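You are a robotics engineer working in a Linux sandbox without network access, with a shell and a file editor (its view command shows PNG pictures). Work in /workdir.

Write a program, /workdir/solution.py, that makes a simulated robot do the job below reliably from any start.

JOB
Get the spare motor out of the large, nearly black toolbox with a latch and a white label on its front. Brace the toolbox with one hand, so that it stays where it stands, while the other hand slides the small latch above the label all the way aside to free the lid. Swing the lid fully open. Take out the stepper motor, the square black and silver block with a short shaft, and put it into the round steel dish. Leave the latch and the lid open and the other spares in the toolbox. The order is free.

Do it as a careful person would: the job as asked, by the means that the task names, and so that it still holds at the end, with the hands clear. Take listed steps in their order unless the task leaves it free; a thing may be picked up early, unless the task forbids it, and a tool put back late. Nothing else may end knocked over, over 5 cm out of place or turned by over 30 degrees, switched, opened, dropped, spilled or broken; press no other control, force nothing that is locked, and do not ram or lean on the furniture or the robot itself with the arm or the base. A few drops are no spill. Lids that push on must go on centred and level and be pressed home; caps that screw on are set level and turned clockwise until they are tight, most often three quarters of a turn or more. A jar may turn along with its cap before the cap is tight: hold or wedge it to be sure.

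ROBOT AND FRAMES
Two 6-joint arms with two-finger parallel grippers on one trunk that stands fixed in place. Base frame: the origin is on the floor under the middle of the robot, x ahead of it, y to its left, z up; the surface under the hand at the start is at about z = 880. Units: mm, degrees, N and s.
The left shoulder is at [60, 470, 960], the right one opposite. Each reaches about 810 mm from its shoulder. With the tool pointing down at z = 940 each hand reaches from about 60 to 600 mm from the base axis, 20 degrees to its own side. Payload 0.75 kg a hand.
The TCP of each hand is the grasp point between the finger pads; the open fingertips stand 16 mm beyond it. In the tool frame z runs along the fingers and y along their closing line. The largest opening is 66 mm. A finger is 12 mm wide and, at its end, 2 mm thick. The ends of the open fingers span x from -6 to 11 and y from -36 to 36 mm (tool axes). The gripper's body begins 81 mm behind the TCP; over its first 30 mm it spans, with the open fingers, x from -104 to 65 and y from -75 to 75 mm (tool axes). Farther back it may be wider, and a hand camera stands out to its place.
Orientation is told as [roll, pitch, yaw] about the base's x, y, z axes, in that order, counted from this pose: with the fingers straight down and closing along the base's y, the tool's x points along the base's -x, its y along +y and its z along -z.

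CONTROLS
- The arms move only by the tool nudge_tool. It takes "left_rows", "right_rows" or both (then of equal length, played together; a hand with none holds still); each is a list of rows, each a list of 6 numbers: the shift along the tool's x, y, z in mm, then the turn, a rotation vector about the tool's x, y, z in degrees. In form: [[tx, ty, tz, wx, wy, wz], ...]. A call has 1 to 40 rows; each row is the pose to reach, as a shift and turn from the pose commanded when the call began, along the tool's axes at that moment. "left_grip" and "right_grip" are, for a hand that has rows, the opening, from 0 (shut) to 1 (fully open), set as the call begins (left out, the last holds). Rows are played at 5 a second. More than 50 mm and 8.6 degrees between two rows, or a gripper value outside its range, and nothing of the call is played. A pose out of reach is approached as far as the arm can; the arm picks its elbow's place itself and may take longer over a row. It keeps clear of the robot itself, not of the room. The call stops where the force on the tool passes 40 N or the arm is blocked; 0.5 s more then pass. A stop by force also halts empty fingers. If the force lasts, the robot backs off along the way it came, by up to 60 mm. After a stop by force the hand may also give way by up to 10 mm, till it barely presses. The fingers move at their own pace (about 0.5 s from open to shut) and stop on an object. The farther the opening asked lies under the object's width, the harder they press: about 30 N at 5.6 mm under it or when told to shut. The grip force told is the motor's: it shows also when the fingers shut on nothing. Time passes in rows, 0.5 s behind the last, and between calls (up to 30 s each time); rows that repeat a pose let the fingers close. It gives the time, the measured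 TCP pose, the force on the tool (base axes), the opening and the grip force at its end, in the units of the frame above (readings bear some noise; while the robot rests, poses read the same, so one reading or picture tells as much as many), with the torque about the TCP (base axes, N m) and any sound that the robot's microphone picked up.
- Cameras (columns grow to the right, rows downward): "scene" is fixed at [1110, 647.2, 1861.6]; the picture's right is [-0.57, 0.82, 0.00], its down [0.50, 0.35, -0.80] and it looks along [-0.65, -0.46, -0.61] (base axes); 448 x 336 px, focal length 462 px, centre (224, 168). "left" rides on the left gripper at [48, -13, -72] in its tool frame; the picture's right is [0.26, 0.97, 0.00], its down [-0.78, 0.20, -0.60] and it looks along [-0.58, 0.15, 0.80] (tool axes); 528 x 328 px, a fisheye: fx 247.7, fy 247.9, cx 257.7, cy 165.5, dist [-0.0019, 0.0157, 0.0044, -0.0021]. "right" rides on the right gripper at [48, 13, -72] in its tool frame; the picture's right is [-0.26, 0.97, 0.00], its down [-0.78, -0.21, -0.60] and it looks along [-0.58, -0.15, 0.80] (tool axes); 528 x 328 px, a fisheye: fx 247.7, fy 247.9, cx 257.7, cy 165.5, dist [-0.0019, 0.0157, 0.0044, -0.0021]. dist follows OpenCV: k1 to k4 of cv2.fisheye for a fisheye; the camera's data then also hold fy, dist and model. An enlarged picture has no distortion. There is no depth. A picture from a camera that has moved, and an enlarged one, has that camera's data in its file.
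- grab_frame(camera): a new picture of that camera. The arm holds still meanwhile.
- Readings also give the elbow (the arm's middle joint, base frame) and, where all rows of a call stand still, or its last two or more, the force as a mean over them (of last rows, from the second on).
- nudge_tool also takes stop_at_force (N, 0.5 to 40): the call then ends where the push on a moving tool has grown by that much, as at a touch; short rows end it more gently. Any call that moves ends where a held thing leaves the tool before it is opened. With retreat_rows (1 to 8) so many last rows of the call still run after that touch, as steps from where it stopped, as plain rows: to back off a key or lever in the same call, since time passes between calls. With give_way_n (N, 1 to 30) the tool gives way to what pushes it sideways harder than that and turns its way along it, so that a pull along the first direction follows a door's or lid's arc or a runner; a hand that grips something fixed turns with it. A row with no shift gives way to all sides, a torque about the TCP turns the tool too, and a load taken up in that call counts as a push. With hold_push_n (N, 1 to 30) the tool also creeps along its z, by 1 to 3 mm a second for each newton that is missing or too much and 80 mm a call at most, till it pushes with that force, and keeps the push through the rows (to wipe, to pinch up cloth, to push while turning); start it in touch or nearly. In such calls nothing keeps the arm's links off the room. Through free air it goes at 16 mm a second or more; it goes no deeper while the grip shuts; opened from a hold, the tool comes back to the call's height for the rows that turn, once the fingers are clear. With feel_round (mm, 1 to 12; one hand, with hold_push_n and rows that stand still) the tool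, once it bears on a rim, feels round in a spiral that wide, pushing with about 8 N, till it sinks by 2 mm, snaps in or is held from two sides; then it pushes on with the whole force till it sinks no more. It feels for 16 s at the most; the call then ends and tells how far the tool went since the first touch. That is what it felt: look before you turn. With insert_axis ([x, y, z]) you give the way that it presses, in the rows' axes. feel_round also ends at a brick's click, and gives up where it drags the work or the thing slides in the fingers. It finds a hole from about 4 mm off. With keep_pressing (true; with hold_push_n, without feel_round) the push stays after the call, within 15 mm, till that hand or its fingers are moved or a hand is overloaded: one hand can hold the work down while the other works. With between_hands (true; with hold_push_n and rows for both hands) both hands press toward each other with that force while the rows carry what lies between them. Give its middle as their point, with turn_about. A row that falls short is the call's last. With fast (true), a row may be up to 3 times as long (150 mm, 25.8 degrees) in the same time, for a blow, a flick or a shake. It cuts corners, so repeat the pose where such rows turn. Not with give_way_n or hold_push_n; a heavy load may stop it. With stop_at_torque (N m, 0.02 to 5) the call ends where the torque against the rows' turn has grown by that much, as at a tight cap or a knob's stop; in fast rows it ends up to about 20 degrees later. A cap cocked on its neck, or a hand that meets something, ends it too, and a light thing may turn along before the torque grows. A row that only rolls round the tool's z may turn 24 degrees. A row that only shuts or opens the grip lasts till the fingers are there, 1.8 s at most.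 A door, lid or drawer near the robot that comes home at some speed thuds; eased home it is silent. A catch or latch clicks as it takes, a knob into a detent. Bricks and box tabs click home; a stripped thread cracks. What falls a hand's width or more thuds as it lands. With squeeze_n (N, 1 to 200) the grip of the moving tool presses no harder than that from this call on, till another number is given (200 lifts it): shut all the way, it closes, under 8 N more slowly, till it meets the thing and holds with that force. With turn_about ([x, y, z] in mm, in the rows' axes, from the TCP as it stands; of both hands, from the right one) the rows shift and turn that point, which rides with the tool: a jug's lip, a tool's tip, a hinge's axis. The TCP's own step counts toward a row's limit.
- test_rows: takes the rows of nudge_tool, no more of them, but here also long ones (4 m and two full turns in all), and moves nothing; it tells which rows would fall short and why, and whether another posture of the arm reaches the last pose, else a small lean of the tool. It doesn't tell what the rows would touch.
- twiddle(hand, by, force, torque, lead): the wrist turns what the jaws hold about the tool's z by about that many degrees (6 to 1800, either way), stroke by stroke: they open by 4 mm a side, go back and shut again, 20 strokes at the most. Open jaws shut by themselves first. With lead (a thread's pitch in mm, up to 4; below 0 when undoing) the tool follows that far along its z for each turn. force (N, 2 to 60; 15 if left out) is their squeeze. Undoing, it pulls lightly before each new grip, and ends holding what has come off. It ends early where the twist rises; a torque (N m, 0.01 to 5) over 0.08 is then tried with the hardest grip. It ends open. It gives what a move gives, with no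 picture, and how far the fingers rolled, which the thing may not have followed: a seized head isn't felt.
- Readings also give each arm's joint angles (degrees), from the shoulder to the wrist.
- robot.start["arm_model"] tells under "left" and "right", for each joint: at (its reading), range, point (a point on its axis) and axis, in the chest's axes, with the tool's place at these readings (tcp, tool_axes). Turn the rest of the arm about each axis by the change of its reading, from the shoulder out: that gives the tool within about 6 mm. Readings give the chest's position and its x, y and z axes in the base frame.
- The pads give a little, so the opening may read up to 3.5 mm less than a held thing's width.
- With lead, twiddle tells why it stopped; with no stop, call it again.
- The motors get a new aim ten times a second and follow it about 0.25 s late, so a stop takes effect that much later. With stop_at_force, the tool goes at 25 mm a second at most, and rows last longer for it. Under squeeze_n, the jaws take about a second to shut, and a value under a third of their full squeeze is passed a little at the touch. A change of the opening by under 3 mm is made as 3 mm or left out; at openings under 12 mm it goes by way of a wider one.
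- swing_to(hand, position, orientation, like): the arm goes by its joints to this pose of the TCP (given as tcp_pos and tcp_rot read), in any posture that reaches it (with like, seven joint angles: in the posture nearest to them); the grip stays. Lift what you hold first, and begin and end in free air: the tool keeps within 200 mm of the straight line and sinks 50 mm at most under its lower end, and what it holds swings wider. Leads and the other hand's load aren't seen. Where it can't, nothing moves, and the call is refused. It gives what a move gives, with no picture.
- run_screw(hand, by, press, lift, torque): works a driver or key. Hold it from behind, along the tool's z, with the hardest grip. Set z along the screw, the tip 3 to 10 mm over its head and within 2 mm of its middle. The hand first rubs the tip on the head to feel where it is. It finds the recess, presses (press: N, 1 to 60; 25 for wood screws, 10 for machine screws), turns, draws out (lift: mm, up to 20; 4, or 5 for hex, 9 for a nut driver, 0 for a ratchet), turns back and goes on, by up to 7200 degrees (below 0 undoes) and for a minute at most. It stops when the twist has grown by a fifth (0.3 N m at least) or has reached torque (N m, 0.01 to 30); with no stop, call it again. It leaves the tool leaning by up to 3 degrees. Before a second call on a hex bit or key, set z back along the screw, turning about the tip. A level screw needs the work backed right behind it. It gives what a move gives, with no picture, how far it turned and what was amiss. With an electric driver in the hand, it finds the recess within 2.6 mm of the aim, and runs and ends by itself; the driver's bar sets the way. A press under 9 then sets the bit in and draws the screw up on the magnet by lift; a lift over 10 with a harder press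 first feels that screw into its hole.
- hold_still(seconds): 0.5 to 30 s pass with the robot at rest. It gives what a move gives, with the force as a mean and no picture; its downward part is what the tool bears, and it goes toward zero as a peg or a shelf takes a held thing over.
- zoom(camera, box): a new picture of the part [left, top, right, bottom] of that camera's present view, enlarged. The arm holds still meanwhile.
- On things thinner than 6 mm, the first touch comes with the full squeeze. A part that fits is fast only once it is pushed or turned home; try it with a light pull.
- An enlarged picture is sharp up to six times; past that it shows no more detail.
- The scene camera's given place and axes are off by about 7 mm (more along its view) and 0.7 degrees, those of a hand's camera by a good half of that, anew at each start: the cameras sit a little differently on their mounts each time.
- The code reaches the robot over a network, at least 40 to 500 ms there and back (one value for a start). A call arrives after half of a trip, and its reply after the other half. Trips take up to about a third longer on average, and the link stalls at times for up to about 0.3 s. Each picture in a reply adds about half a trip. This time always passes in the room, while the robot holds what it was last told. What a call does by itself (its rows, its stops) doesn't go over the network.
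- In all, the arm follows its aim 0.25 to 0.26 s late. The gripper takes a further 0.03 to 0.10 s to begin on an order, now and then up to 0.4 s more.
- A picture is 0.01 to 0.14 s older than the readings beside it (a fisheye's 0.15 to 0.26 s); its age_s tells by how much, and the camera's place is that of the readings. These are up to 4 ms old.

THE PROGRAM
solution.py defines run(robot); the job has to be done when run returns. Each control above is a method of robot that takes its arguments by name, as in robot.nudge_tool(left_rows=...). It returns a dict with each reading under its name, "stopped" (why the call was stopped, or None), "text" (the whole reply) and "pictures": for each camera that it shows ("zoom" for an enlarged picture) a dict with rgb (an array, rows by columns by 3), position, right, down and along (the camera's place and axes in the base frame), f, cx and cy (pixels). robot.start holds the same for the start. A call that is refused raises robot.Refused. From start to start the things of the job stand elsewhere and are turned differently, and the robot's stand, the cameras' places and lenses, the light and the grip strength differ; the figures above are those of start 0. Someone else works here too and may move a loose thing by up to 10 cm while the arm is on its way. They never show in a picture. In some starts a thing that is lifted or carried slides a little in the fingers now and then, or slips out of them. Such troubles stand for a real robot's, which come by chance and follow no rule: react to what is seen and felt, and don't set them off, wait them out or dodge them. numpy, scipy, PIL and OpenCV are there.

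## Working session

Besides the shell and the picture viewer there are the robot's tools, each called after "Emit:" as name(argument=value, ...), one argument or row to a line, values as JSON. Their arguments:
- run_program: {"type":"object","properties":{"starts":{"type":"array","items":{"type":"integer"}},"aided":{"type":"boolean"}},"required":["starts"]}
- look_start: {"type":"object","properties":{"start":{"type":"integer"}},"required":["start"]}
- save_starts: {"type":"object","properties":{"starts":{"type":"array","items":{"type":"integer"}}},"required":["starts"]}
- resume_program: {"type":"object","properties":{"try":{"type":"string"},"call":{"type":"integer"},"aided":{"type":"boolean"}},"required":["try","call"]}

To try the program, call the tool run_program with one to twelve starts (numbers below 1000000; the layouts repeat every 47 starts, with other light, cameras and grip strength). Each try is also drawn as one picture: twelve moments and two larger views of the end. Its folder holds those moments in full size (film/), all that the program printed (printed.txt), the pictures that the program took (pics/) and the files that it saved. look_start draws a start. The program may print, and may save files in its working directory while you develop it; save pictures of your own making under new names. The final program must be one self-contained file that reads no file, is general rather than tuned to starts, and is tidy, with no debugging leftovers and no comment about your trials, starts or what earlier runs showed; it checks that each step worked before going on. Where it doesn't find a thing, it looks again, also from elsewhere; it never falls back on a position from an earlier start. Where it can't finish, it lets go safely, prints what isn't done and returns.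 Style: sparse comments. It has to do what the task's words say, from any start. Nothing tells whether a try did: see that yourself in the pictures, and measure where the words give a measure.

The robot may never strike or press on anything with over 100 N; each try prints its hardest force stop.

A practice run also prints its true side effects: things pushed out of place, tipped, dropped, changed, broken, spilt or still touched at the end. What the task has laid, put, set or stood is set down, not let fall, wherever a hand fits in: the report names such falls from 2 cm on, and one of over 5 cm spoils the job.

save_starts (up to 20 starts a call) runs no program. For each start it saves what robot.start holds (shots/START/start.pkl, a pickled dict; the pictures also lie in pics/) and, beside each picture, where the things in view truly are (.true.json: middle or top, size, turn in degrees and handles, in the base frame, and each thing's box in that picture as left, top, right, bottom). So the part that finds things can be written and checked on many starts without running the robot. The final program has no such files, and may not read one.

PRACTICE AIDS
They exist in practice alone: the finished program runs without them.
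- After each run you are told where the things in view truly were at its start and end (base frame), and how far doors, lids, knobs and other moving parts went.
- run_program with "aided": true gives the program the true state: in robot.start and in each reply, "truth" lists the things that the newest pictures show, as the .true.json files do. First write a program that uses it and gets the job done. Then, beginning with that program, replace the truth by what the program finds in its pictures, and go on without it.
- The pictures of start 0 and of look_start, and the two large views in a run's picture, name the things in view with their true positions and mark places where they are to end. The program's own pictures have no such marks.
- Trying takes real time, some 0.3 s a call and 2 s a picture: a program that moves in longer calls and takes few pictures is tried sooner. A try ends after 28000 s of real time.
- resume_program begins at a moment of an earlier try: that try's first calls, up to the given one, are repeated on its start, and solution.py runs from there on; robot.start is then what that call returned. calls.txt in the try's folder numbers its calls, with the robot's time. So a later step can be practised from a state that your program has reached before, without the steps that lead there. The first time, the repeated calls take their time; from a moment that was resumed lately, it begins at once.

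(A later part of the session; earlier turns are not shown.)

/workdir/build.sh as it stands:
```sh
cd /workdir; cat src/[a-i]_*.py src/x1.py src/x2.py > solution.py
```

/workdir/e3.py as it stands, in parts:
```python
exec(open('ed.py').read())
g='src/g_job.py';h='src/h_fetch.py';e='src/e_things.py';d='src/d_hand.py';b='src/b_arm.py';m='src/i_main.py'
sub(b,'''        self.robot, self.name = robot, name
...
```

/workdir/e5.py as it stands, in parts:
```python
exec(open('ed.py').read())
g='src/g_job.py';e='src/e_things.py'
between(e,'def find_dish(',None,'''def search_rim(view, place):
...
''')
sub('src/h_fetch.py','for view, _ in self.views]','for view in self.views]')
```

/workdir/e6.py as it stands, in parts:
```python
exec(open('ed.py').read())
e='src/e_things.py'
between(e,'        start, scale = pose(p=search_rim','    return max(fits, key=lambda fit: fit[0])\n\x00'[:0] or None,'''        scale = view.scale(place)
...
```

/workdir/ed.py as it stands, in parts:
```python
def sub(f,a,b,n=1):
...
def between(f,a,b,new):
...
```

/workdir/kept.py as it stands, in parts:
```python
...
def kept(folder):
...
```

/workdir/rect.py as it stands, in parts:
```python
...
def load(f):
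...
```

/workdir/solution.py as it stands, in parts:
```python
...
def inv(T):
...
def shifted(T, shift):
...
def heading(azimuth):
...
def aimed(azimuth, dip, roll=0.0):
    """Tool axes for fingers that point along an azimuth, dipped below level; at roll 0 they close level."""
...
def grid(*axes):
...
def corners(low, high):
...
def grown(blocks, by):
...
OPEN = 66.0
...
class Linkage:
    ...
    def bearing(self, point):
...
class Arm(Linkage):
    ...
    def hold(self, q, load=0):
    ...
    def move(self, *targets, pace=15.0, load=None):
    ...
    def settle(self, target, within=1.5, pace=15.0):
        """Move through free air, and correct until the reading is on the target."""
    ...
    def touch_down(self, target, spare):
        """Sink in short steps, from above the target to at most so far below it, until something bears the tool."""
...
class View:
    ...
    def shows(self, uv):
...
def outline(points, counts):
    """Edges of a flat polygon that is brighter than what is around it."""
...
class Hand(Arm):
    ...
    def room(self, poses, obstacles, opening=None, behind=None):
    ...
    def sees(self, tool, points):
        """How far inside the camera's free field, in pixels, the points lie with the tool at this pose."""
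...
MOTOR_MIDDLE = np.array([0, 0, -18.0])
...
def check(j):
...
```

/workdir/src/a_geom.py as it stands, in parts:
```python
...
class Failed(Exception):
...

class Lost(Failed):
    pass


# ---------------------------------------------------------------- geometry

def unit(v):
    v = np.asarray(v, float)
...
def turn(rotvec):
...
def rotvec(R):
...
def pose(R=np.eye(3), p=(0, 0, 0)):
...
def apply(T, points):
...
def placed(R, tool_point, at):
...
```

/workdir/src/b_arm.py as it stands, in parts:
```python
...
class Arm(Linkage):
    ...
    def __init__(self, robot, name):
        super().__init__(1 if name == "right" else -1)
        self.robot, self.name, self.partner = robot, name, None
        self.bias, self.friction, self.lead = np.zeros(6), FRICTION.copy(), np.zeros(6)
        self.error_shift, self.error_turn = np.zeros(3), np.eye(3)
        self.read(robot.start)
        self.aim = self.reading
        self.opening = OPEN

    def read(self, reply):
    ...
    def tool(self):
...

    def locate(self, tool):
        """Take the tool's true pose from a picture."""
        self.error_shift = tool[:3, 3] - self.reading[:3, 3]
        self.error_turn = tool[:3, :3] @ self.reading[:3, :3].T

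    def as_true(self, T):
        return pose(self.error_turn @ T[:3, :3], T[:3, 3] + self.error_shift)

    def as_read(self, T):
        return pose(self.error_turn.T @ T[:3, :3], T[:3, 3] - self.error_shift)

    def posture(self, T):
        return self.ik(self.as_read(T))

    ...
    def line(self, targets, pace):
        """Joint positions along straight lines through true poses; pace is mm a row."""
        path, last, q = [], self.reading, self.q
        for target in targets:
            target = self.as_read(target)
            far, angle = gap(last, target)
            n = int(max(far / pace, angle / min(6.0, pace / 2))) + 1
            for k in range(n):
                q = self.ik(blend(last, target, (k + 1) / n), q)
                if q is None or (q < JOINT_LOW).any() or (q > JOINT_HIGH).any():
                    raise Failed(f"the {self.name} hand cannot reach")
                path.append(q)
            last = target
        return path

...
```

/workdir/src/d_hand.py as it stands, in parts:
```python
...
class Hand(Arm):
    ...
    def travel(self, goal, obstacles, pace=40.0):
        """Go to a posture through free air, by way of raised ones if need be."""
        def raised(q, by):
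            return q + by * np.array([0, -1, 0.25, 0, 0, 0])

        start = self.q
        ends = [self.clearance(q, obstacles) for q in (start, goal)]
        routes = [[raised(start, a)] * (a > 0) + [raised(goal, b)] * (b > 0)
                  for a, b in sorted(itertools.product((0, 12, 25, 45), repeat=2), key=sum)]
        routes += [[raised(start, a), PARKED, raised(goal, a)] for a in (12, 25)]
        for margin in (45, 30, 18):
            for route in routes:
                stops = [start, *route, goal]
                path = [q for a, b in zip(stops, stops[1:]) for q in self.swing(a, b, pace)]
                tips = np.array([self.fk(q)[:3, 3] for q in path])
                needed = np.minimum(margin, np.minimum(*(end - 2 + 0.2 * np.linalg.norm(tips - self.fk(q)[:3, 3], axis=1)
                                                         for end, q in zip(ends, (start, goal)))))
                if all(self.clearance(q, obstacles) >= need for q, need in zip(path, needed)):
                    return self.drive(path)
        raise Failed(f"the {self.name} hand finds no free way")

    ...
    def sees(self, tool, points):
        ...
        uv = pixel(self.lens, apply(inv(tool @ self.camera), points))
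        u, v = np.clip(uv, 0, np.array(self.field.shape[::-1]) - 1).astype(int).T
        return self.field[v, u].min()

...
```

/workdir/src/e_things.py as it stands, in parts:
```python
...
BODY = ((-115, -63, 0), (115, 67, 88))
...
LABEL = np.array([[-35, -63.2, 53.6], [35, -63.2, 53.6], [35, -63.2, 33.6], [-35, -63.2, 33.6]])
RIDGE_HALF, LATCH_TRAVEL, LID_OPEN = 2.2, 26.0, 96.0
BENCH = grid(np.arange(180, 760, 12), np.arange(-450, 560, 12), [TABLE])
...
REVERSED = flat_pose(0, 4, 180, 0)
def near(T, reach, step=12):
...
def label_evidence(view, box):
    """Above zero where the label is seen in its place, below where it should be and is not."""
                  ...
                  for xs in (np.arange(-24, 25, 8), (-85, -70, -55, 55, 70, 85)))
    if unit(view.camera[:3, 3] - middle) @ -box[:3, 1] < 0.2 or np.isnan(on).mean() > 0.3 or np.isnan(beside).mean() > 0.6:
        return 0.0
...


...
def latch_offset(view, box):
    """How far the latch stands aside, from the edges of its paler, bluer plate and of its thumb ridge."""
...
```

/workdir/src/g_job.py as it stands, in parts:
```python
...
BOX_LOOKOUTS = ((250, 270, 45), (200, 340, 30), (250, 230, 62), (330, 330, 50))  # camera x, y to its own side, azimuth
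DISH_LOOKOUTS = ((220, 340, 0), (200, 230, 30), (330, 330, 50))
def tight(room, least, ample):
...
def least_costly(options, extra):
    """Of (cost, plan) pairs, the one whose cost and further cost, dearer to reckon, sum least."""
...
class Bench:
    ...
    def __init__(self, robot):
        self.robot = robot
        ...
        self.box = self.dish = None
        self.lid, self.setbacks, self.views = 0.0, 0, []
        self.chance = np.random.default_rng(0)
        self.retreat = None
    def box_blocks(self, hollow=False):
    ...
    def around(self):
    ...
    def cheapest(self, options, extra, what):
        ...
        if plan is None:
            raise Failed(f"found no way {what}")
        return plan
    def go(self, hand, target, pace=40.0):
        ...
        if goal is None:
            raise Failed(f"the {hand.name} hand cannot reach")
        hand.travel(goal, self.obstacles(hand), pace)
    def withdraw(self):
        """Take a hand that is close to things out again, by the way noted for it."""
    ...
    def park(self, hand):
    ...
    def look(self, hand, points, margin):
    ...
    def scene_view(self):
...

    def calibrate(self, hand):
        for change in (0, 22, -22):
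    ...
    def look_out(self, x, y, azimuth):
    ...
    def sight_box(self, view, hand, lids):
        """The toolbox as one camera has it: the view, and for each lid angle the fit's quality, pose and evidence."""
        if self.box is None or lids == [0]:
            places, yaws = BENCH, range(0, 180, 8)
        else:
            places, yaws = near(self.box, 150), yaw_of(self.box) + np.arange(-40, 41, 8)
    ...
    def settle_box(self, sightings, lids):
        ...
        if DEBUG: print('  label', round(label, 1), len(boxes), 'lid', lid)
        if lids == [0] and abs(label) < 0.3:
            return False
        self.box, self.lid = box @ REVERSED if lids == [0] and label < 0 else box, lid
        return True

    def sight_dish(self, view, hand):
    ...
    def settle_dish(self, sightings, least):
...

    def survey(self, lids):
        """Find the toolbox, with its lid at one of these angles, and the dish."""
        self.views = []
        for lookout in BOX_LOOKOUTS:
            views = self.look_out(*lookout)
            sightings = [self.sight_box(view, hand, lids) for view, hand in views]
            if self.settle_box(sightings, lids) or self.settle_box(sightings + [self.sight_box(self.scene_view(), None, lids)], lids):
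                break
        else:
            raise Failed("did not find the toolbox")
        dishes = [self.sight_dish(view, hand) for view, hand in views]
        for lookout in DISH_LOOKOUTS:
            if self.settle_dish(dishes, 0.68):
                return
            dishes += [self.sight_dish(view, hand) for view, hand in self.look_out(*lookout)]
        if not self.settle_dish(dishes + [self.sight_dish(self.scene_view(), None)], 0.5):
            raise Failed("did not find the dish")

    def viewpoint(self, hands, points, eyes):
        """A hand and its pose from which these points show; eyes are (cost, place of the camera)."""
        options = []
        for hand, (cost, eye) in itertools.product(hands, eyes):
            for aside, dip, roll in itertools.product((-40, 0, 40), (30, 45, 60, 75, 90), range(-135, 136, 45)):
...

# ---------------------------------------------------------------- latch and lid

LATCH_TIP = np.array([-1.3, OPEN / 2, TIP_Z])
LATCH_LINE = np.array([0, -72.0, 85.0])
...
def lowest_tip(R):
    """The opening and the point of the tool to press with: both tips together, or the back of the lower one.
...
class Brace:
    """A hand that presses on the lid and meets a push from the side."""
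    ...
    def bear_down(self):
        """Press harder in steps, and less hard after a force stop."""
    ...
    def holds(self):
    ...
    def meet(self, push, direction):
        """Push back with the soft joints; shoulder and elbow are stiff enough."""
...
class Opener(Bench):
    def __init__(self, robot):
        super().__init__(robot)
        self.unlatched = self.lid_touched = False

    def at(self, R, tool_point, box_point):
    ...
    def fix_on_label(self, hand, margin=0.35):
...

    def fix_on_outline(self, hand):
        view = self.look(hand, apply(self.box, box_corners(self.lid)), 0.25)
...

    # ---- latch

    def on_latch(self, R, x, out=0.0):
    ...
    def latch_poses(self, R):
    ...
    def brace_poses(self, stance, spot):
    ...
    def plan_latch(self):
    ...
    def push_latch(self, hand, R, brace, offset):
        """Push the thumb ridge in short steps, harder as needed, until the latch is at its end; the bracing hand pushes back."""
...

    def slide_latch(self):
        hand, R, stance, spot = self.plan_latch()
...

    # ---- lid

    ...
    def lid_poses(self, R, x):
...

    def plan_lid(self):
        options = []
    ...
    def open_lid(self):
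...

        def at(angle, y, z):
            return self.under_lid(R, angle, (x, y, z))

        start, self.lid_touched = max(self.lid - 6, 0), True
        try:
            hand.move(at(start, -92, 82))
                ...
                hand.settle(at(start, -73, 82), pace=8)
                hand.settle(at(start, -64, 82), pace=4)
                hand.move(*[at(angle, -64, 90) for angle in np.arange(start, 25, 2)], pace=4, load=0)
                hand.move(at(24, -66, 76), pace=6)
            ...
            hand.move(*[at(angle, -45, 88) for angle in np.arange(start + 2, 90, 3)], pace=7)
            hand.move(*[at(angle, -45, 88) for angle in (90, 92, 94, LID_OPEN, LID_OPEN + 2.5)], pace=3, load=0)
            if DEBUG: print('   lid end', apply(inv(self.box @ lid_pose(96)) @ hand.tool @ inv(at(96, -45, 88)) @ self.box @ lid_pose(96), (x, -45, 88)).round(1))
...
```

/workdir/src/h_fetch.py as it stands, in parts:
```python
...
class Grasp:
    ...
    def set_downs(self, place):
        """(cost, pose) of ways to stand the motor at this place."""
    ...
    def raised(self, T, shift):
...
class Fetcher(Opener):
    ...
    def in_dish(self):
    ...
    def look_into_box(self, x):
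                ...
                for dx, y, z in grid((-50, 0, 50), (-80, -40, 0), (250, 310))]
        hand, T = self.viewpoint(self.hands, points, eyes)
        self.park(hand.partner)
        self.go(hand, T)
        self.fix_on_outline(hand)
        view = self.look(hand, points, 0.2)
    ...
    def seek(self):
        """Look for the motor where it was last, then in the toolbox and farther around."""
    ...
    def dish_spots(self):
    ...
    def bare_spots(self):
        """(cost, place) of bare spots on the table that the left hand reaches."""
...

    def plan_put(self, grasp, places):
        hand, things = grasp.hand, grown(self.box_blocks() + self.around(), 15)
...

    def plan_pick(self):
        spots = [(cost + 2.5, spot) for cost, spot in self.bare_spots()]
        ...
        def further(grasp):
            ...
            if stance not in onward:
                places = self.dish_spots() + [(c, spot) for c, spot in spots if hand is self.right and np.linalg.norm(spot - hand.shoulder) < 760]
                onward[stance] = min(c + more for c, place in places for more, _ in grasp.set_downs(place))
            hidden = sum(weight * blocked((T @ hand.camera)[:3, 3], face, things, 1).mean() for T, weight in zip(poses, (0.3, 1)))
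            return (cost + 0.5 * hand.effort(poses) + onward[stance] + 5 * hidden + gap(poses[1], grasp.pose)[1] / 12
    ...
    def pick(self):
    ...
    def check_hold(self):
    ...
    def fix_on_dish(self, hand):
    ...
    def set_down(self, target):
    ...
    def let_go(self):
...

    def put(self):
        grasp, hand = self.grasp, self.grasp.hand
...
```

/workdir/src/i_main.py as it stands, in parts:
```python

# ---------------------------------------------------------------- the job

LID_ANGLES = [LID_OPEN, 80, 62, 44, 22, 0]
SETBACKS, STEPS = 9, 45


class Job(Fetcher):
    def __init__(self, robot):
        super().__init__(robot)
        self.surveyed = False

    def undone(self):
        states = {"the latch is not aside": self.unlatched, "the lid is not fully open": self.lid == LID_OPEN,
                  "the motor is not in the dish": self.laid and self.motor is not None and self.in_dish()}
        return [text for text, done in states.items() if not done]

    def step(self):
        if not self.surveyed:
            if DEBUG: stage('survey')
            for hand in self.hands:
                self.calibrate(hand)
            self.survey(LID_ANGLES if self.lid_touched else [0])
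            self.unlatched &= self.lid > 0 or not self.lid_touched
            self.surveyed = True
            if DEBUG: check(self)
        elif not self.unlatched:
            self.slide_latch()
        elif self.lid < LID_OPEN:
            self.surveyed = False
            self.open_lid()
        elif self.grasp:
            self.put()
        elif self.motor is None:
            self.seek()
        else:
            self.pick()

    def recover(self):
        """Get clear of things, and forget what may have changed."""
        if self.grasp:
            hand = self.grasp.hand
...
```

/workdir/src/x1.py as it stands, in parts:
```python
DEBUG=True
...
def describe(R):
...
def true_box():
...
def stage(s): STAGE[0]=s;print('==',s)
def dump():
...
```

View /workdir/v/a.png

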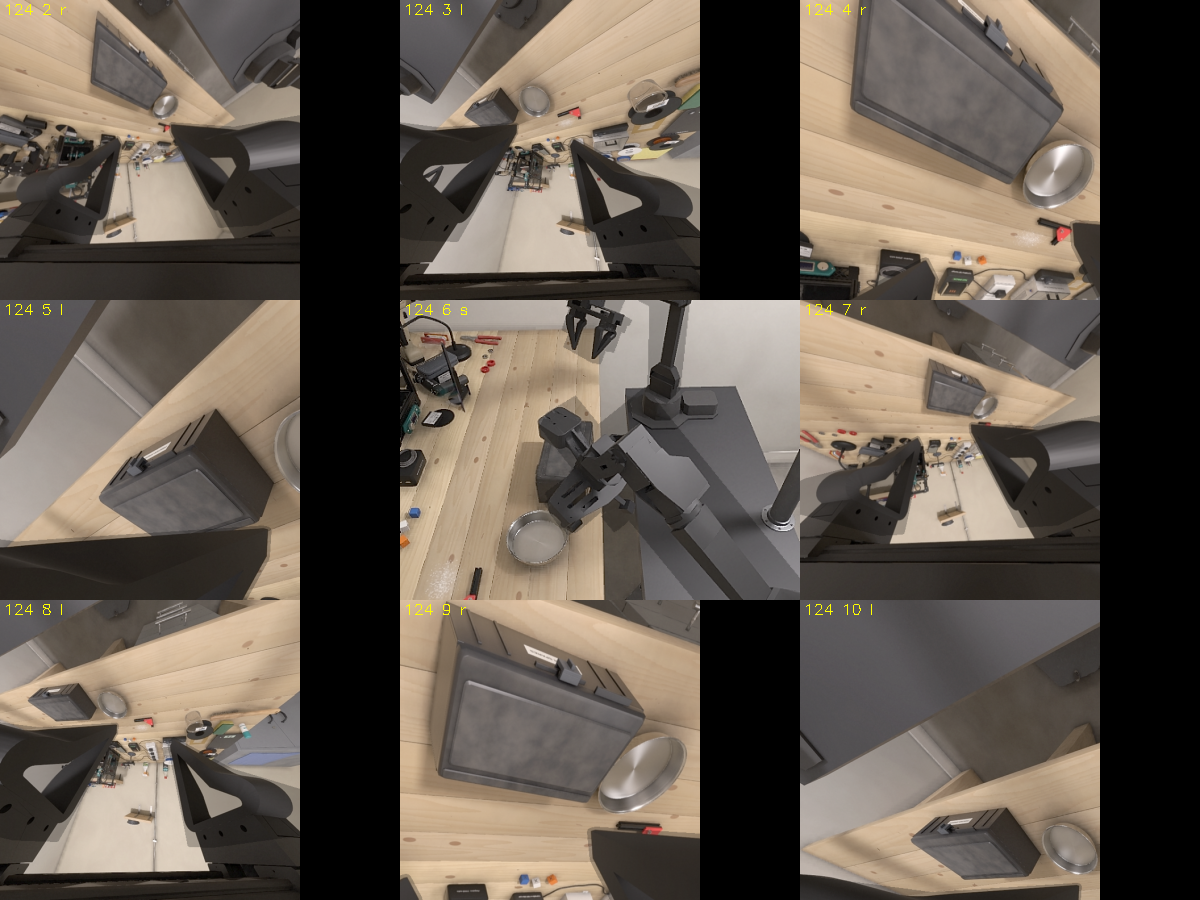

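```bash
cd /workdir; awk '/== seek/{c++} c>=1' runs/029_start119/out.txt | grep -v "settle\|touch" | head -70; cat offm.py; python - <<'EOF'
import glob,json
P=[]
for f in sorted(glob.glob('/workdir/shots/*/pics/000_scene.true.json'),key=lambda f:int(f.split('/')[3])):
    t=json.load(open(f));t=t if isinstance(t,list) else t.get('things',t)
    T={x['name']:x for x in t};s=int(f.split('/')[3])
    if s<47: print(s,[ (round(T[n]['centre'][0]),round(T[n]['centre'][1]),round(T[n]['yaw'])) for n in('spares case','steel parts dish') if n in T],end='; ')
EOF
```

```text
== seek
plan to get a view 1.5
  outline 0.83
  anchor right [-3.   5.5 -4.6] [-2.1 -0.1  0.4] 8 2
  motor 0.98 [-83.8 -20.5  38. ] 6
  body 0.75 [-83.2 -20.8  39. ]
plan to take the motor 4.8
== pick
pick right 16.0 (133, 74, 21) 5.6
  outline 0.38
  motor 0.98 [-80.8 -17.9  38.2] 6
  shift [-1.8 -3.3  0.8] 0.1
  motor 0.98 [-83.3 -20.9  38.4] 5
  shift [0.1 0.1 0.6] 0.5
  at grasp [-1.8  0.  -1. ]
  width 4.2
== put
plan to set the motor down 10.9
  dish 0.77 [ 8. 26. -9.]
plan to set the motor down inf
Setback: found no way to set the motor down
== survey
  sight right [0.59, 0.49, 0.46, 0.47, 0.35, 0.49] [48, 36, 35, 8, -28, 9] ([433.0, -64.0, 896.0], 11)
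  sight left [0.9, 0.73, 0.71, 0.75, 0.73, 0.78] [132, 91, 97, 91, 85, 112] ([418.0, -98.0, 890.0], 10)
  label 0.6 2 lid 96.0
  dish right 0.56 [330. 142. 900.]
  dish left 0.77 [321. 107. 878.]
SURVEY box [430. -70.] 10 dish [321. 107.] lid 96.0
== put
plan to set the motor down 12.4
  dish 0.79 [12. 27. -4.]
plan to set the motor down inf
Setback: found no way to set the motor down
== survey
  sight right [0.57, 0.42, 0.45, 0.54, 0.58, 0.48] [48, 12, 33, 19, 21, 8] ([433.0, -65.0, 896.0], 11)
  sight left [0.9, 0.73, 0.71, 0.75, 0.73, 0.77] [132, 90, 96, 91, 84, 111] ([418.0, -98.0, 889.0], 10)
  label 0.6 1 lid 96.0
  dish right 0.56 [331. 154. 890.]
  dish left 0.72 [321. 107. 876.]
SURVEY box [429. -70.] 10 dish [321. 107.] lid 96.0
== put
plan to set the motor down 13.3
  dish 0.66 [12. 26. -2.]
plan to set the motor down inf
Setback: found no way to set the motor down
== survey
  sight right [0.2, 0.2, 0.25, 0.24, 0.26, 0.27] [15, -19, 13, 6, 1, 9] ([506.0, -73.0, 837.0], 27)
  sight left [0.9, 0.73, 0.7, 0.74, 0.73, 0.77] [132, 90, 94, 94, 85, 111] ([418.0, -98.0, 889.0], 10)
  label 0.6 1 lid 96.0
  dish right 0.56 [330. 142. 901.]
  dish left 0.72 [321. 107. 876.]
SURVEY box [429. -70.] 10 dish [321. 107.] lid 96.0
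== put
plan to set the motor down 13.6
  dish 0.66 [11. 24.  1.]
plan to set the motor down inf
Setback: found no way to set the motor down
== survey
  sight right [0.58, 0.48, 0.47, 0.39, 0.39, 0.5] [50, 37, 37, 8, 6, 11] ([433.0, -63.0, 894.0], 11)
  sight left [0.89, 0.74, 0.72, 0.74, 0.73, 0.77] [130, 96, 98, 93, 83, 111] ([419.0, -98.0, 889.0], 10)
  label 0.6 2 lid 96.0
  dish right 0.53 [331. 153. 892.]
  dish left 0.79 [321. 108. 878.]
SURVEY box [431. -70.] 10 dish [321. 108.] lid 96.0
== put
plan to set the motor down 12.9
  dish 0.78 [12. 26. -5.]
plan to set the motor down inf
Setback: found no way to set the motor down
REPLY right stopped in row 23 (right hand): the held thing left the tool; the commanded pose is now the measured one None 0.0 [-5.8 -3.4 -8.8]
exec(open('offl.py').read().split("if __name__")[0])
class V:
    woody=None
    def at(s,w,p,u): return np.ones(p.shape[:-1])
for s in map(int,sys.argv[1:]) if sys.argv[1:] else ORDER:
    j=job(s,Fetcher);j.lid=96;j.motor=j.box@flat_pose(-84,-21,6,39);t=time.time();j.views=[(V(),0)]
    try:
        g=j.plan_pick();h=g.hand;P=j.pick_poses(g);t=time.time()-t
        hid=blocked((P[1]@h.camera)[:3,3],apply(j.motor,face_edges(5)[:,0]),j.box_blocks(True),1).mean()
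        try: T=j.plan_put(g,[(0,j.dish[:3,3])]);o='D'
        except Failed: T=j.plan_put(g,j.bare_spots());o='T%d,%d'%tuple(T[:2,3])
        print(s,h.name[0],int(g.opening),g.dip,g.roll,'c%d'%round(math.degrees(math.asin(g.pose[2,1]))),'e%.1f r%.0f h%.1f'%(h.effort(P+[g.pose]),h.room([g.pose],j.box_blocks(True),g.opening),hid),o,describe(T[:3,:3])[1]-g.dip,'%.0fs'%t,end=' | ',flush=True)
    except Failed as e: print(s,e,end=' | ')
0 [(454, -78, -74), (320, 214, -56)]; 1 [(512, -112, 0), (473, 213, -2)]; 2 [(439, -57, 19), (288, 200, -92)]; 3 [(579, -120, -42), (426, 245, 25)]; 4 [(374, -75, -72), (329, 223, -158)]; 5 [(541, -82, -99), (418, 209, -64)]; 6 [(505, -157, -44), (359, 109, -84)]; 7 [(363, -60, -131), (319, 266, -38)]; 8 [(461, -37, -92), (517, 283, -165)]; 9 [(499, -89, -91), (466, 303, -125)]; 10 [(499, -124, -103), (473, 413, 67)]; 11 [(417, -170, -65), (441, 266, -147)]; 12 [(351, -22, -87), (356, 328, 97)]; 13 [(445, -142, -65), (336, 173, -147)]; 14 [(491, -96, -68), (449, 249, -133)]; 15 [(384, -85, -114), (373, 180, -114)]; 16 [(368, -172, -70), (441, 141, 77)]; 17 [(459, -31, -145), (389, 240, -45)]; 18 [(569, -105, -58), (482, 250, 28)]; 19 [(339, -119, -134), (450, 137, 65)]; 20 [(371, -45, -167), (327, 172, -29)]; 21 [(419, -8, 172), (303, 271, -139)]; 22 [(446, -66, -105), (379, 187, -166)]; 23 [(442, -97, -91), (416, 231, 72)]; 24 [(409, -138, -136), (404, 358, -14)]; 25 [(441, -85, 10), (340, 123, -9)]; 26 [(553, -124, -43), (354, 262, -8)]; 27 [(424, 26, -156), (378, 300, -147)]; 28 [(409, -149, -71), (305, 270, 53)]; 29 [(433, -102, -58), (372, 242, 93)]; 30 [(369, -143, -95), (434, 95, 31)]; 31 [(509, -139, -34), (343, 151, -91)]; 32 [(492, -154, -28), (361, 178, 15)]; 33 [(512, -172, -53), (305, 126, 59)]; 34 [(510, -55, -121), (453, 342,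 154)]; 35 [(412, -11, -69), (356, 235, 31)]; 36 [(388, -154, -81), (357, 197, -106)]; 37 [(445, -52, -53), (427, 349, -13)]; 38 [(561, 20, 30), (298, 104, -8)]; 39 [(423, 47, 180), (332, 311, -142)]; 40 [(380, -22, -146), (323, 197, -87)]; 41 [(384, 62, -172), (306, 320, -134)]; 42 [(419, -28, -154), (490, 182, 89)]; 43 [(569, -219, 24), (412, 52, 74)]; 44 [(549, -113, -62), (474, 215, -1)]; 45 [(406, -31, 5), (317, 326, -175)]; 46 [(582, -105, -64), (403, 129, 11)]; 
```

```bash
cd /workdir; cp -r src src_bak4; cat ed.py; cat > e1.py <<'EOF'
exec(open('ed.py').read())
sub('src/a_geom.py','''class Lost(Failed):
    pass
''','''class Lost(Failed):
    pass


class NoWay(Failed):
    pass
''')
sub('src/b_arm.py','''        self.error_shift, self.error_turn = np.zeros(3), np.eye(3)
''','''        self.error_place, self.error_turn = np.eye(4), np.eye(3)
''')
between('src/b_arm.py','    def locate(self, tool):','    def posture(self, T):','''    def locate(self, tool):
        """Take the tool's true pose from a picture. A part of its error in heading is the whole arm's, and turns its moves."""
        self.error_turn = tool[:3, :3] @ self.reading[:3, :3].T
        self.error_place = placed(turn(rotvec(self.error_turn) * (0.25, 0.25, 0.6)), self.reading[:3, 3], tool[:3, 3])

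    def as_true(self, T):
        return pose(self.error_turn @ T[:3, :3], apply(self.error_place, T[:3, 3]))

    def as_read(self, T):
        return pose(self.error_turn.T @ T[:3, :3], (T[:3, 3] - self.error_place[:3, 3]) @ self.error_place[:3, :3])

''')
sub('src/b_arm.py','raise Failed(f"the {self.name} hand cannot reach")','raise NoWay(f"the {self.name} hand cannot reach")')
sub('src/d_hand.py','raise Failed(f"the {self.name} hand finds no free way")','raise NoWay(f"the {self.name} hand finds no free way")')
sub('src/d_hand.py','return self.field[v, u].min()','return self.field[v, u].min(0)')
sub('src/g_job.py','raise Failed(f"found no way {what}")','raise NoWay(f"found no way {what}")')
sub('src/g_job.py','raise Failed(f"the {hand.name} hand cannot reach")','raise NoWay(f"the {hand.name} hand cannot reach")')
EOF
python e1.py; grep -n "error_shift" src/*.py *.py | head; grep -n "def between" -A8 ed.py
```

```text
def sub(f,a,b,n=1):
    s=open(f).read();assert a in s,(f,a);open(f,'w').write(s.replace(a,b) if n==0 else s.replace(a,b,n))
def between(f,a,b,new):
    s=open(f).read();i=s.index(a);k=s.index(b,i) if b else len(s);open(f,'w').write(s[:i]+new+s[k:])
e1.py:11:sub('src/b_arm.py','''        self.error_shift, self.error_turn = np.zeros(3), np.eye(3)
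sol_old.py:230:        self.error_shift, self.error_turn = np.zeros(3), np.eye(3)
sol_old.py:250:        self.error_shift = tool[:3, 3] - self.reading[:3, 3]
sol_old.py:254:        return pose(self.error_turn @ T[:3, :3], T[:3, 3] + self.error_shift)
sol_old.py:257:        return pose(self.error_turn.T @ T[:3, :3], T[:3, 3] - self.error_shift)
solution.py:230:        self.error_shift, self.error_turn = np.zeros(3), np.eye(3)
solution.py:250:        self.error_shift = tool[:3, 3] - self.reading[:3, 3]
solution.py:254:        return pose(self.error_turn @ T[:3, :3], T[:3, 3] + self.error_shift)
solution.py:257:        return pose(self.error_turn.T @ T[:3, :3], T[:3, 3] - self.error_shift)
3:def between(f,a,b,new):
4-    s=open(f).read();i=s.index(a);k=s.index(b,i) if b else len(s);open(f,'w').write(s[:i]+new+s[k:])
```

```bash
cd /workdir; cat > e1.py <<'EOF'
exec(open('ed.py').read())
G='src/g_job.py'
sub('src/e_things.py',"@ -box[:3, 1] < 0.2 or","@ -box[:3, 1] < 0.25 or")
sub(G,"        self.lid, self.setbacks, self.views = 0.0, 0, []\n","        self.lid, self.label, self.setbacks, self.views = 0.0, 0.0, 0, []\n")
sub(G,'''            places, yaws = BENCH, range(0, 180, 8)
''','''            places, yaws = BENCH[BENCH[:, 0] > 270], range(0, 180, 8)
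''')
sub(G,'''        if lids == [0] and abs(label) < 0.3:
            return False
        self.box, self.lid = box @ REVERSED if lids == [0] and label < 0 else box, lid
        return True
''','''        self.box, self.lid, self.label = box @ REVERSED if lids == [0] and label < 0 else box, lid, abs(label)
        return True

    def find_front(self):
        """Face a long side of the toolbox, to tell by the label whether it is the front."""
        eyes = [((x / 120) ** 2 + ((abs(y) - 260) / 60) ** 2, apply(self.box, (x, y, 270)))
                for x, y in grid((-120, 0, 120), (-260, -200, 200, 260))]
        view = self.fix_on_outline(self.take_viewpoint(apply(self.box, corners(*BODY)), eyes))
        label = label_evidence(view, self.box) - label_evidence(view, self.box @ REVERSED)
        if DEBUG: print('  front', round(label, 2))
        if abs(label) < 0.25:
            raise Lost("did not find the toolbox's label")
        self.box = self.box if label > 0 else self.box @ REVERSED
''')
between(G,'    def survey(self, lids):','    def viewpoint(','''    def survey(self, lids):
        """Find the toolbox, with its lid at one of these angles, and the dish."""
        self.views = []
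        for lookout in np.roll(BOX_LOOKOUTS, -(self.setbacks // 3), 0):
            views = self.look_out(*lookout)
            sightings = [self.sight_box(view, hand, lids) for view, hand in views]
            if self.settle_box(sightings, lids) or self.settle_box(sightings + [self.sight_box(self.scene_view(), None, lids)], lids):
                break
        else:
            raise Failed("did not find the toolbox")
        dishes = [self.sight_dish(view, hand) for view, hand in views]
        for lookout in DISH_LOOKOUTS:
            if self.settle_dish(dishes, 0.68):
                break
            dishes += [self.sight_dish(view, hand) for view, hand in self.look_out(*lookout)]
        else:
            if not self.settle_dish(dishes + [self.sight_dish(self.scene_view(), None)], 0.5):
                raise Failed("did not find the dish")
        if lids == [0] and self.label < 0.45 + 0.3 * self.setbacks:
            self.find_front()

''')
between(G,'    def viewpoint(','\n\n# ---------------------------------------------------------------- latch and lid','''    def take_viewpoint(self, points, eyes):
        """Bring a hand to where these points show, and give that hand; eyes are (cost, place of the camera)."""
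        options = []
        for hand, (cost, eye) in itertools.product(self.hands, eyes):
            for aside, dip, roll in itertools.product((-40, 0, 40), (30, 45, 60, 75, 90), range(-135, 136, 45)):
                T = placed(aimed(hand.bearing(eye) + aside, dip, roll), hand.camera[:3, 3], eye)
                effort = hand.effort([T])
                if effort < math.inf:
                    options.append((cost + effort + tight(hand.sees(T, points), 2, 30) + (roll / 150) ** 2 + (aside / 80) ** 2, (hand, T)))
        things = self.box_blocks() + self.around()
        hand, T = self.cheapest(options, lambda plan: tight(plan[0].room([plan[1]], things), 35, 70), "to get a view")
        self.park(hand.partner)
        self.go(hand, T)
        return hand
''')
s=open(G).read();i=s.index('    def fix_on_outline(');k=s.index('    # ---- latch');fo=s[i:k];open(G,'w').write(s[:i]+s[k:])
sub(G,'    def calibrate(self, hand):',fo+'    def calibrate(self, hand):')
sub(G,"self.unlatched = self.lid_touched = False","self.unlatched, self.lid_tries = False, 0")
between(G,'    def slide_latch(self):','    # ---- lid','''    def work_latch(self, hand, R, brace):
        """Push and look in turn, until the latch is seen at its end."""
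        offset = 0.0
        for pushes_left in range(4, -1, -1):
            before, offset = offset, latch_offset(self.fix_on_label(hand), self.box)
            if DEBUG: print('  offset', offset, true_box()); stage('latched')
            if offset > LATCH_TRAVEL - 0.6 or min(before, offset) > LATCH_TRAVEL - 2:
                return
            if not pushes_left:
                raise Failed("the latch is not all the way aside")
            try:
                self.push_latch(hand, R, brace, offset)
            except Stopped:
                brace.press -= 2
                brace.bear_down()
            x = apply(inv(self.box) @ hand.tool, LATCH_TIP)[0]
            hand.move(self.on_latch(R, x - 7, 4), self.on_latch(R, x - 14, 25), pace=6)
            if not brace.holds():
                raise Lost("the bracing hand slipped")
            brace.meet(0.0, X)
            hand.move(self.latch_poses(R)[1])

    def slide_latch(self):
        hand, R, stance, spot = self.plan_latch()
        helper = hand.partner
        if DEBUG: stage('latch'); print('latch', hand.name, describe(R), 'brace', np.round(stance), spot)
        far, close = self.latch_poses(R)[:2]
        lookout, above, on_lid, _ = self.brace_poses(stance, spot)
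        self.go(helper, lookout)
        self.go(hand, far)
        self.fix_on_label(hand, 0.6)
        self.fix_on_outline(helper)
        hand.move(close)
        if latch_offset(self.fix_on_label(hand), self.box) < LATCH_TRAVEL - 0.6:
            helper.opening, tip = lowest_tip(aimed(*stance))
            self.go(helper, above, 25)
            try:
                if not helper.touch_down(on_lid, 20):
                    raise Lost("the bracing hand did not meet the lid")
                brace = Brace(helper, tip)
                brace.bear_down()
                self.work_latch(hand, R, brace)
            finally:
                helper.hold(helper.q)
                helper.move(shifted(helper.tool, 12 * (Z - helper.tool[:3, 2])), above, pace=10)
                hand.move(far)
        self.unlatched = True
        self.park(helper)

''')
between(G,'    def plan_lid(self):','        def at(angle, y, z):','''    def lip_lookout(self, hand, R, x):
        """Cost and pose of the place nearest to the lip from which the label still shows."""
        lip, things = self.lid_poses(R, x)[2], self.box_blocks() + self.around()
        shifts = grid(range(-30, 91, 10), range(-90, -29, 10), range(-20, 31, 10)) @ self.box[:3, :3].T
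        margins = hand.sees(lip, apply(self.box, outline(LABEL, (5, 2, 5, 2))[:, 0]) - shifts[:, None])
        options = [(np.linalg.norm(shift) / 30 + tight(margin, 8, 26) / 4, shifted(lip, shift)) for shift, margin in zip(shifts, margins)]
        return least_costly(sorted(options, key=lambda option: option[0])[:25],
                            lambda T: math.inf if hand.effort([T]) == math.inf else tight(hand.room([T], things, OPEN), 14, 22) / 4)

    def plan_lid(self):
        options = []
        for hand, azimuth, dip, roll, x in itertools.product(self.hands, range(34, 147, 8), (8, 14, 20, 26), (-90, 90), (-48, -60, -72)):
            R = aimed(azimuth, dip, roll)
            cost = hand.effort(self.lid_poses(R, x)) + ((azimuth - 90) / 30) ** 2 + ((dip - 18) / 10) ** 2 + ((x + 56) / 20) ** 2
            options.append((cost, (hand, R, x)))

        def further(plan):
            cost = tight(plan[0].room(self.lid_poses(*plan[1:])[:3], self.around(), OPEN), 8, 30)
            return cost + (0.4 * min(self.lip_lookout(*plan)[0], 5) if cost < math.inf else 0)

        return self.cheapest(options, further, "to the lid's lip")

    def open_lid(self):
        """Raise the lid by its lip, then reach under it and push it over to its stop."""
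        hand, R, x = self.plan_lid()
        if DEBUG: stage('lid'); print('lid', hand.name, describe(R), x)
        far, close = self.lid_poses(R, x)[:2]
        self.park(hand.partner)
        self.go(hand, far)
        self.fix_on_label(hand, 0.6)
        hand.move(close)
        self.fix_on_label(hand)
        closest = self.lip_lookout(hand, R, x)[1]
        if closest is not None:
            hand.move(closest, pace=10)
            with contextlib.suppress(Lost):
                self.fix_on_label(hand, 0.2)

''')
sub(G,'''        start, self.lid_touched = max(self.lid - 6, 0), True
''','''        start, under = max(self.lid - 6, 0), -64 + 2 * min(self.lid_tries, 3)
        self.lid_tries += 1
''')
sub(G,"hand.settle(at(start, -64, 82), pace=4)","hand.settle(at(start, under, 82), pace=4)")
sub(G,"at(angle, -64, 90) for angle","at(angle, under, 90) for angle")
sub(G,"LID_OPEN, LID_OPEN + 2.5)","LID_OPEN, LID_OPEN + 2)")
H='src/h_fetch.py'
sub(H,'''        hand, T = self.viewpoint(self.hands, points, eyes)
        self.park(hand.partner)
        self.go(hand, T)
''','''        hand = self.take_viewpoint(points, eyes)
''',0)
between(H,'    def plan_put(','    def plan_pick(','''    def put_options(self, grasp, places):
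        """The ways to stand the motor at these (cost, place) pairs, and how to reckon their further cost."""
        hand, things = grasp.hand, grown(self.box_blocks() + self.around(), 15)

        def further(T):
            return tight(hand.room([T], things, grasp.opening, behind=55), 3, 30) + 0.1 * hand.effort([T, *(grasp.raised(T, z * Z) for z in (50, 85))])

        return [(cost + more, T) for cost, place in places for more, T in grasp.set_downs(place)], further

    def plan_put(self, grasp, places):
        return self.cheapest(*self.put_options(grasp, places), "to set the motor down")

''')
between(H,"                places = self.dish_spots() + [(c, spot)","            hidden = sum(",'''                places = [(c, spot + 20 * heading(hand.bearing(spot))) for c, spot in self.dish_spots()]
                places += [(c, spot) for c, spot in spots if hand is self.right and np.linalg.norm(spot - hand.shoulder) < 760]
                onward[stance] = least_costly(*self.put_options(grasp, places))[0]
''')
between(H,'    def put(self):',None,'''    def put_at(self, target):
        hand = self.grasp.hand
        if DEBUG: print('put', describe(target[:3, :3]), target[:3, 3].round())
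        self.go(hand, self.grasp.raised(target, 75 * Z), 20)
        self.set_down(target)
        self.park(hand)

    def put_aside(self):
        self.put_at(self.plan_put(self.grasp, self.bare_spots()))

    def put(self):
        """Stand the motor in the dish, or, where this hand cannot, on the table for the other one."""
        grasp, hand = self.grasp, self.grasp.hand
        if DEBUG: stage('put')
        self.check_hold()
        try:
            self.go(hand, grasp.raised(self.plan_put(grasp, self.dish_spots()), 85 * Z), 25)
            self.check_hold()
            self.fix_on_dish(hand)
            target = self.plan_put(grasp, self.dish_spots())
        except NoWay:
            self.setbacks += 1
            self.put_aside()
        else:
            self.put_at(target)
''')
open('src/i_main.py','w').write('''

# ---------------------------------------------------------------- the job

LID_ANGLES = [LID_OPEN, 80, 62, 44, 22, 0]
SETBACKS, STEPS = 10, 60


class Job(Fetcher):
    def __init__(self, robot):
        super().__init__(robot)
        self.surveyed = self.opened = False

    def undone(self):
        states = {"the latch is not aside": self.unlatched, "the lid is not fully open": self.opened,
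                  "the motor is not in the dish": self.laid and self.motor is not None and self.in_dish()}
        return [text for text, done in states.items() if not done]

    def take_stock(self):
        if DEBUG: stage('survey')
        for hand in self.hands:
            self.calibrate(hand)
        self.survey(LID_ANGLES if self.lid_tries else [0])
        self.unlatched &= self.lid > 0 or not self.lid_tries
        self.surveyed, self.opened = True, self.lid == LID_OPEN
        if DEBUG: check(self)

    def step(self):
        if self.grasp:
            self.put()
        elif not self.surveyed:
            self.take_stock()
        elif not self.unlatched:
            self.slide_latch()
        elif not self.opened:
            self.open_lid()
            self.take_stock()
            if not self.opened:
                raise Failed("the lid did not come fully open")
        elif self.motor is None:
            self.seek()
        else:
            self.pick()

    def recover(self):
        """Set the motor down if it is held, get clear of things, and forget what may have changed."""
        self.surveyed = False
        if self.grasp:
            hand = self.grasp.hand
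            hand.hold(hand.q)
            try:
                self.check_hold()
            except Lost:
                self.trace = apply(hand.tool @ self.grasp.held, MOTOR_MIDDLE)
                self.let_go()
        self.withdraw()
        if self.grasp:
            self.put_aside()
        self.motor = None
        for hand in self.hands:
            self.park(hand)

    def work(self):
        troubles = (Failed, self.robot.Refused)
        for _ in range(STEPS):
            if self.surveyed and not self.undone() or self.setbacks > SETBACKS:
                break
            try:
                self.step()
            except troubles as trouble:
                print("Setback:", trouble)
                self.setbacks += 1
                for _ in range(3):
                    with contextlib.suppress(*troubles):
                        self.recover()
                        break
        if self.grasp:
            with contextlib.suppress(*troubles):
                self.put_aside()
        for hand in self.hands:
            with contextlib.suppress(*troubles):
                self.park(hand)
        print("Not done: " + "; ".join(self.undone()) if self.undone() else "Done: the toolbox is open and the motor is in the dish.")


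def run(robot):
    Job(robot).work()
''')
EOF
python e1.py; sh build.sh; cat offl.py; cat > src/y4.py <<'EOF'
def run(robot):
    global JOB
    j=JOB=Job(robot)
    for h in j.hands: j.calibrate(h);j.park(h)
    h=j.right;p=np.array([363,-376,897.])
    for dip,d,az in ((62,290,20),(80,220,20),(80,158,20),(60,158,-30)):
        R=aimed(az,dip);j.go(h,placed(R,np.array([48-.24*d,0,d-72]),p));h.look(near(pose(p=p),55,55)+20*Z,.3 if d>200 else 0)
    dump()
EOF
cat src/[a-i]_*.py src/x1.py src/y4.py > solution.py; tail -3 runs/029_start119/calls.txt
```

```text
import sys,time
exec(open('/workdir/solution.py').read())
from truthlib import *
class R: pass
DEBUG=False
def job(s,cls=None):
    r=R();r.start=start(s);j=(cls or Opener)(r);T=truth(s);c=T['spares case']
    j.box=flat_pose(*c['centre'][:2],c['yaw']);j.dish=flat_pose(*T['steel parts dish']['centre'][:2],0);return j
ORDER=sorted(range(47),key=lambda s:wrap(truth(s)['spares case']['yaw']+90))
if __name__=='__main__':
  for s in map(int,sys.argv[1:]) if sys.argv[1:] else ORDER:
    j=job(s);t=time.time();o='%2d '%s
    try:
        h,Rl,Rb,sp=j.plan_latch();b=h.partner;o+='%s%s e%.0f|%s%s e%.0f %.0fs'%(h.name[0],describe(Rl)[:2],h.effort(j.latch_poses(Rl)),tuple(int(round(v)) for v in Rb),sp[:2].astype(int),b.effort(j.brace_poses(Rb,sp)),time.time()-t)
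    except Failed as e: o+=str(e)
    print(o.replace(', ',' '),end=' ;; ',flush=True)
191 380.3 s nudge_tool
192 382.9 s nudge_tool
193 385.9 s nudge_tool
```

Emit:
resume_program(
  try="029_start119",
  call=193,
  aided=true,
)

```text
start 119: the program crashed; ended at 386 s after 0 calls; force stops 1, the hardest at 40 N; side effects: spare motor was dropped, not set down; stepper motor was let fall 22 cm into its place; picture: runs/031_start119/film.png
truly, at the start (base frame, mm): spares case middle [441.0, -85.0, 924.0], turned 10.0 degrees; spares case latch middle [453.0, -155.0, 965.0], slid to 0.0 (shut 0.0, open 26.0); spares case lid middle [440.0, -82.0, 977.0], turned to -0.0 degrees (shut 0.0, open 96.0); steel parts dish middle [340.0, 123.0, 901.0], turned -9.0 degrees; glass wash jar middle [540.0, 570.0, 925.0], turned -90.0 degrees
truly, at the end (base frame, mm): spares case middle [440.0, -79.0, 924.0], turned 10.0 degrees; spares case lid middle [425.0, 5.0, 1034.0], turned to 96.0 degrees (shut 0.0, open 96.0); stepper motor middle [363.0, -376.0, 897.0], turned 3.0 degrees; steel parts dish middle [340.0, 123.0, 901.0], turned -9.0 degrees; glass wash jar middle [540.0, 570.0, 925.0], turned -90.0 degrees
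truly, parts that move: spares case latch slides from 0 (shut) to 26 (open) mm: 0 at the start, 0 to 26 on the way, 26 at the end; spares case lid turns from 0 (shut) to 96 (open) degrees: -0 at the start, -0 to 96 on the way, 96 at the end; printer door turns from 0 (shut) to 100 (open) degrees: 57.1 at the start, 57.1 to 57.1 on the way, 57.1 at the end; printer menu dial turns from 0 (shut) to 240 (open) degrees: 0 at the start, 0 to 0 on the way, 0 at the end; side camera turns from -40 (shut) to 40 (open) degrees: -0 at the start, -0 to -0 on the way, -0 at the end
Traceback (most recent call last):
  File "solution.py", line 1878, in run
    j=JOB=Job(robot)
          ~~~^^^^^^^
  File "solution.py", line 1771, in __init__
    super().__init__(robot)
    ~~~~~~~~~~~~~~~~^^^^^^^
  File "solution.py", line 1500, in __init__
    super().__init__(robot)
    ~~~~~~~~~~~~~~~~^^^^^^^
  File "solution.py", line 1238, in __init__
    super().__init__(robot)
    ~~~~~~~~~~~~~~~~^^^^^^^
  File "solution.py", line 975, in __init__
    self.hands = self.right, self.left = Hand(robot, "right"), Hand(robot, "left")
                                         ~~~~^^^^^^^^^^^^^^^^
  File "solution.py", line 602, in __init__
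    self.lens = robot.start["pictures"][name]
                ~~~~~~~~~~~~~~~~~~~~~~~^^^^^^
KeyError: 'right'
```

```bash
cd /workdir; cat >> src/x1.py <<'EOF'
def prime(robot):
    r=robot.hold_still(seconds=0.5);r['pictures']={n:robot.grab_frame(camera=n)['pictures'][n] for n in('left','right')};robot.start=r
EOF
sed -i 's/    j=JOB=Job(robot)/    prime(robot);j=JOB=Job(robot)/' src/y4.py; cat src/[a-i]_*.py src/x1.py src/y4.py > solution.py
```

```text
(no output)
```

Emit:
resume_program(
  try="029_start119",
  call=193,
  aided=true,
)

```text
start 119: the program ran to its end; ended at 408 s after 16 calls; force stops 0; side effects: spare motor was dropped, not set down; stepper motor was let fall 22 cm into its place; picture: runs/032_start119/film.png
truly, at the start (base frame, mm): spares case middle [441.0, -85.0, 924.0], turned 10.0 degrees; spares case latch middle [453.0, -155.0, 965.0], slid to 0.0 (shut 0.0, open 26.0); spares case lid middle [440.0, -82.0, 977.0], turned to -0.0 degrees (shut 0.0, open 96.0); steel parts dish middle [340.0, 123.0, 901.0], turned -9.0 degrees; glass wash jar middle [540.0, 570.0, 925.0], turned -90.0 degrees
truly, at the end (base frame, mm): spares case middle [440.0, -79.0, 924.0], turned 10.0 degrees; spares case lid middle [425.0, 5.0, 1034.0], turned to 96.0 degrees (shut 0.0, open 96.0); stepper motor middle [363.0, -376.0, 897.0], turned 3.0 degrees; steel parts dish middle [340.0, 123.0, 901.0], turned -9.0 degrees; glass wash jar middle [540.0, 570.0, 925.0], turned -90.0 degrees; black fan duct middle [716.0, -447.0, 902.0], turned -99.0 degrees; printer door middle [743.0, -371.0, 1053.0], turned to 57.1 degrees (shut 0.0, open 100.0); printed pulley middle [660.0, -620.0, 885.0], turned -90.0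 degrees; round rubber mat middle [760.0, -346.0, 882.0], turned -90.0 degrees; printed pulley middle [645.0, -662.0, 885.0], turned -90.0 degrees; nozzle box lid middle [778.0, -326.0, 894.0], turned -103.0 degrees
truly, parts that move: spares case latch slides from 0 (shut) to 26 (open) mm: 0 at the start, 0 to 26 on the way, 26 at the end; spares case lid turns from 0 (shut) to 96 (open) degrees: -0 at the start, -0 to 96 on the way, 96 at the end; printer door turns from 0 (shut) to 100 (open) degrees: 57.1 at the start, 57.1 to 57.1 on the way, 57.1 at the end
calib right [-6.8 -2.1  1.5] [1.   0.76]
calib right [-6.8 -2.1  1.6] [1. 1.]
calib left [-5.2 -0.4  4. ] [1. 1.]
```

```bash
cd /workdir; sh build.sh; python sk.py 032_start119:3,4,5,6; python - <<'EOF'
exec(open('/workdir/kept.py').read())
K=kept('/workdir/runs/032_start119');print(K[4]['T']['stepper motor'],K[4]['view'].size,K[5]['view'].size)
EOF
```

```text
{'name': 'stepper motor', 'centre': [363.0, -376.0, 897.0], 'size': [35.0, 35.0, 58.0], 'yaw': 3.0, 'tilt': 90, 'foot_top_z': [880.0, 915.0]} [528 528] [528 528]
```

View /workdir/v/a.png

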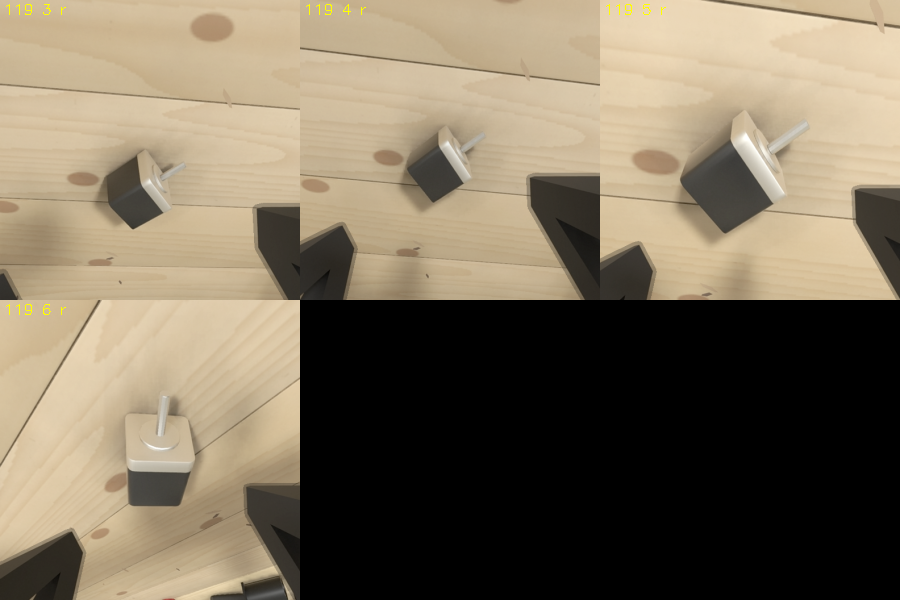

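```bash
cd /workdir; python - <<'EOF'
exec(open('/workdir/kept.py').read())
import glob
for f in sorted(glob.glob('runs/029_start1*')):
    K=kept(f);o=[]
    for i,k in enumerate(K):
        m=k['T'].get('stepper motor')
        if m and k['tool'] is not None and k['width']<40 and m['centre'][2]>940:
            o.append('%d %s w%.1f tilt%s %s'%(i,k['hand'][0],k['width'],m['tilt'],apply(inv(k['reading']),m['centre']).round()))
    print(f[5:],' | '.join(o))
EOF
```

```text
029_start113 31 l w34.6 tilt2 [ 0.  3. -4.]
029_start114 26 l w3.9 tilt1 [-0.  0. 26.]
029_start115 29 l w4.4 tilt0 [-11.  -3.  26.]
029_start116 26 l w4.3 tilt1 [-2.  1. 31.]
029_start117 29 l w34.4 tilt3 [-1. -0. -3.]
029_start118 
029_start119 27 r w4.2 tilt21 [12. -5. 39.] | 28 r w4.2 tilt3 [19. -7. 39.] | 30 r w4.2 tilt3 [19. -7. 39.] | 34 r w4.2 tilt18 [16. -4. 39.] | 35 r w4.2 tilt1 [21. -6. 39.] | 37 r w4.2 tilt1 [20. -6. 39.] | 41 r w4.2 tilt13 [19. -5. 40.] | 42 r w4.2 tilt12 [27. -7. 38.] | 44 r w4.2 tilt12 [26. -7. 39.] | 48 r w4.2 tilt7 [23. -5. 40.] | 49 r w4.2 tilt3 [25. -7. 42.] | 51 r w4.2 tilt3 [24. -7. 43.] | 55 r w4.2 tilt18 [18. -5. 43.]
029_start120 48 l w34.4 tilt7 [ 8.  8. -2.]
029_start121 27 l w4.3 tilt1 [ 6.  4. 32.]
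029_start122 32 l w34.3 tilt11 [12. -7. -3.]
029_start123 31 l w34.6 tilt1 [-1.  1. -3.]
029_start124 
```

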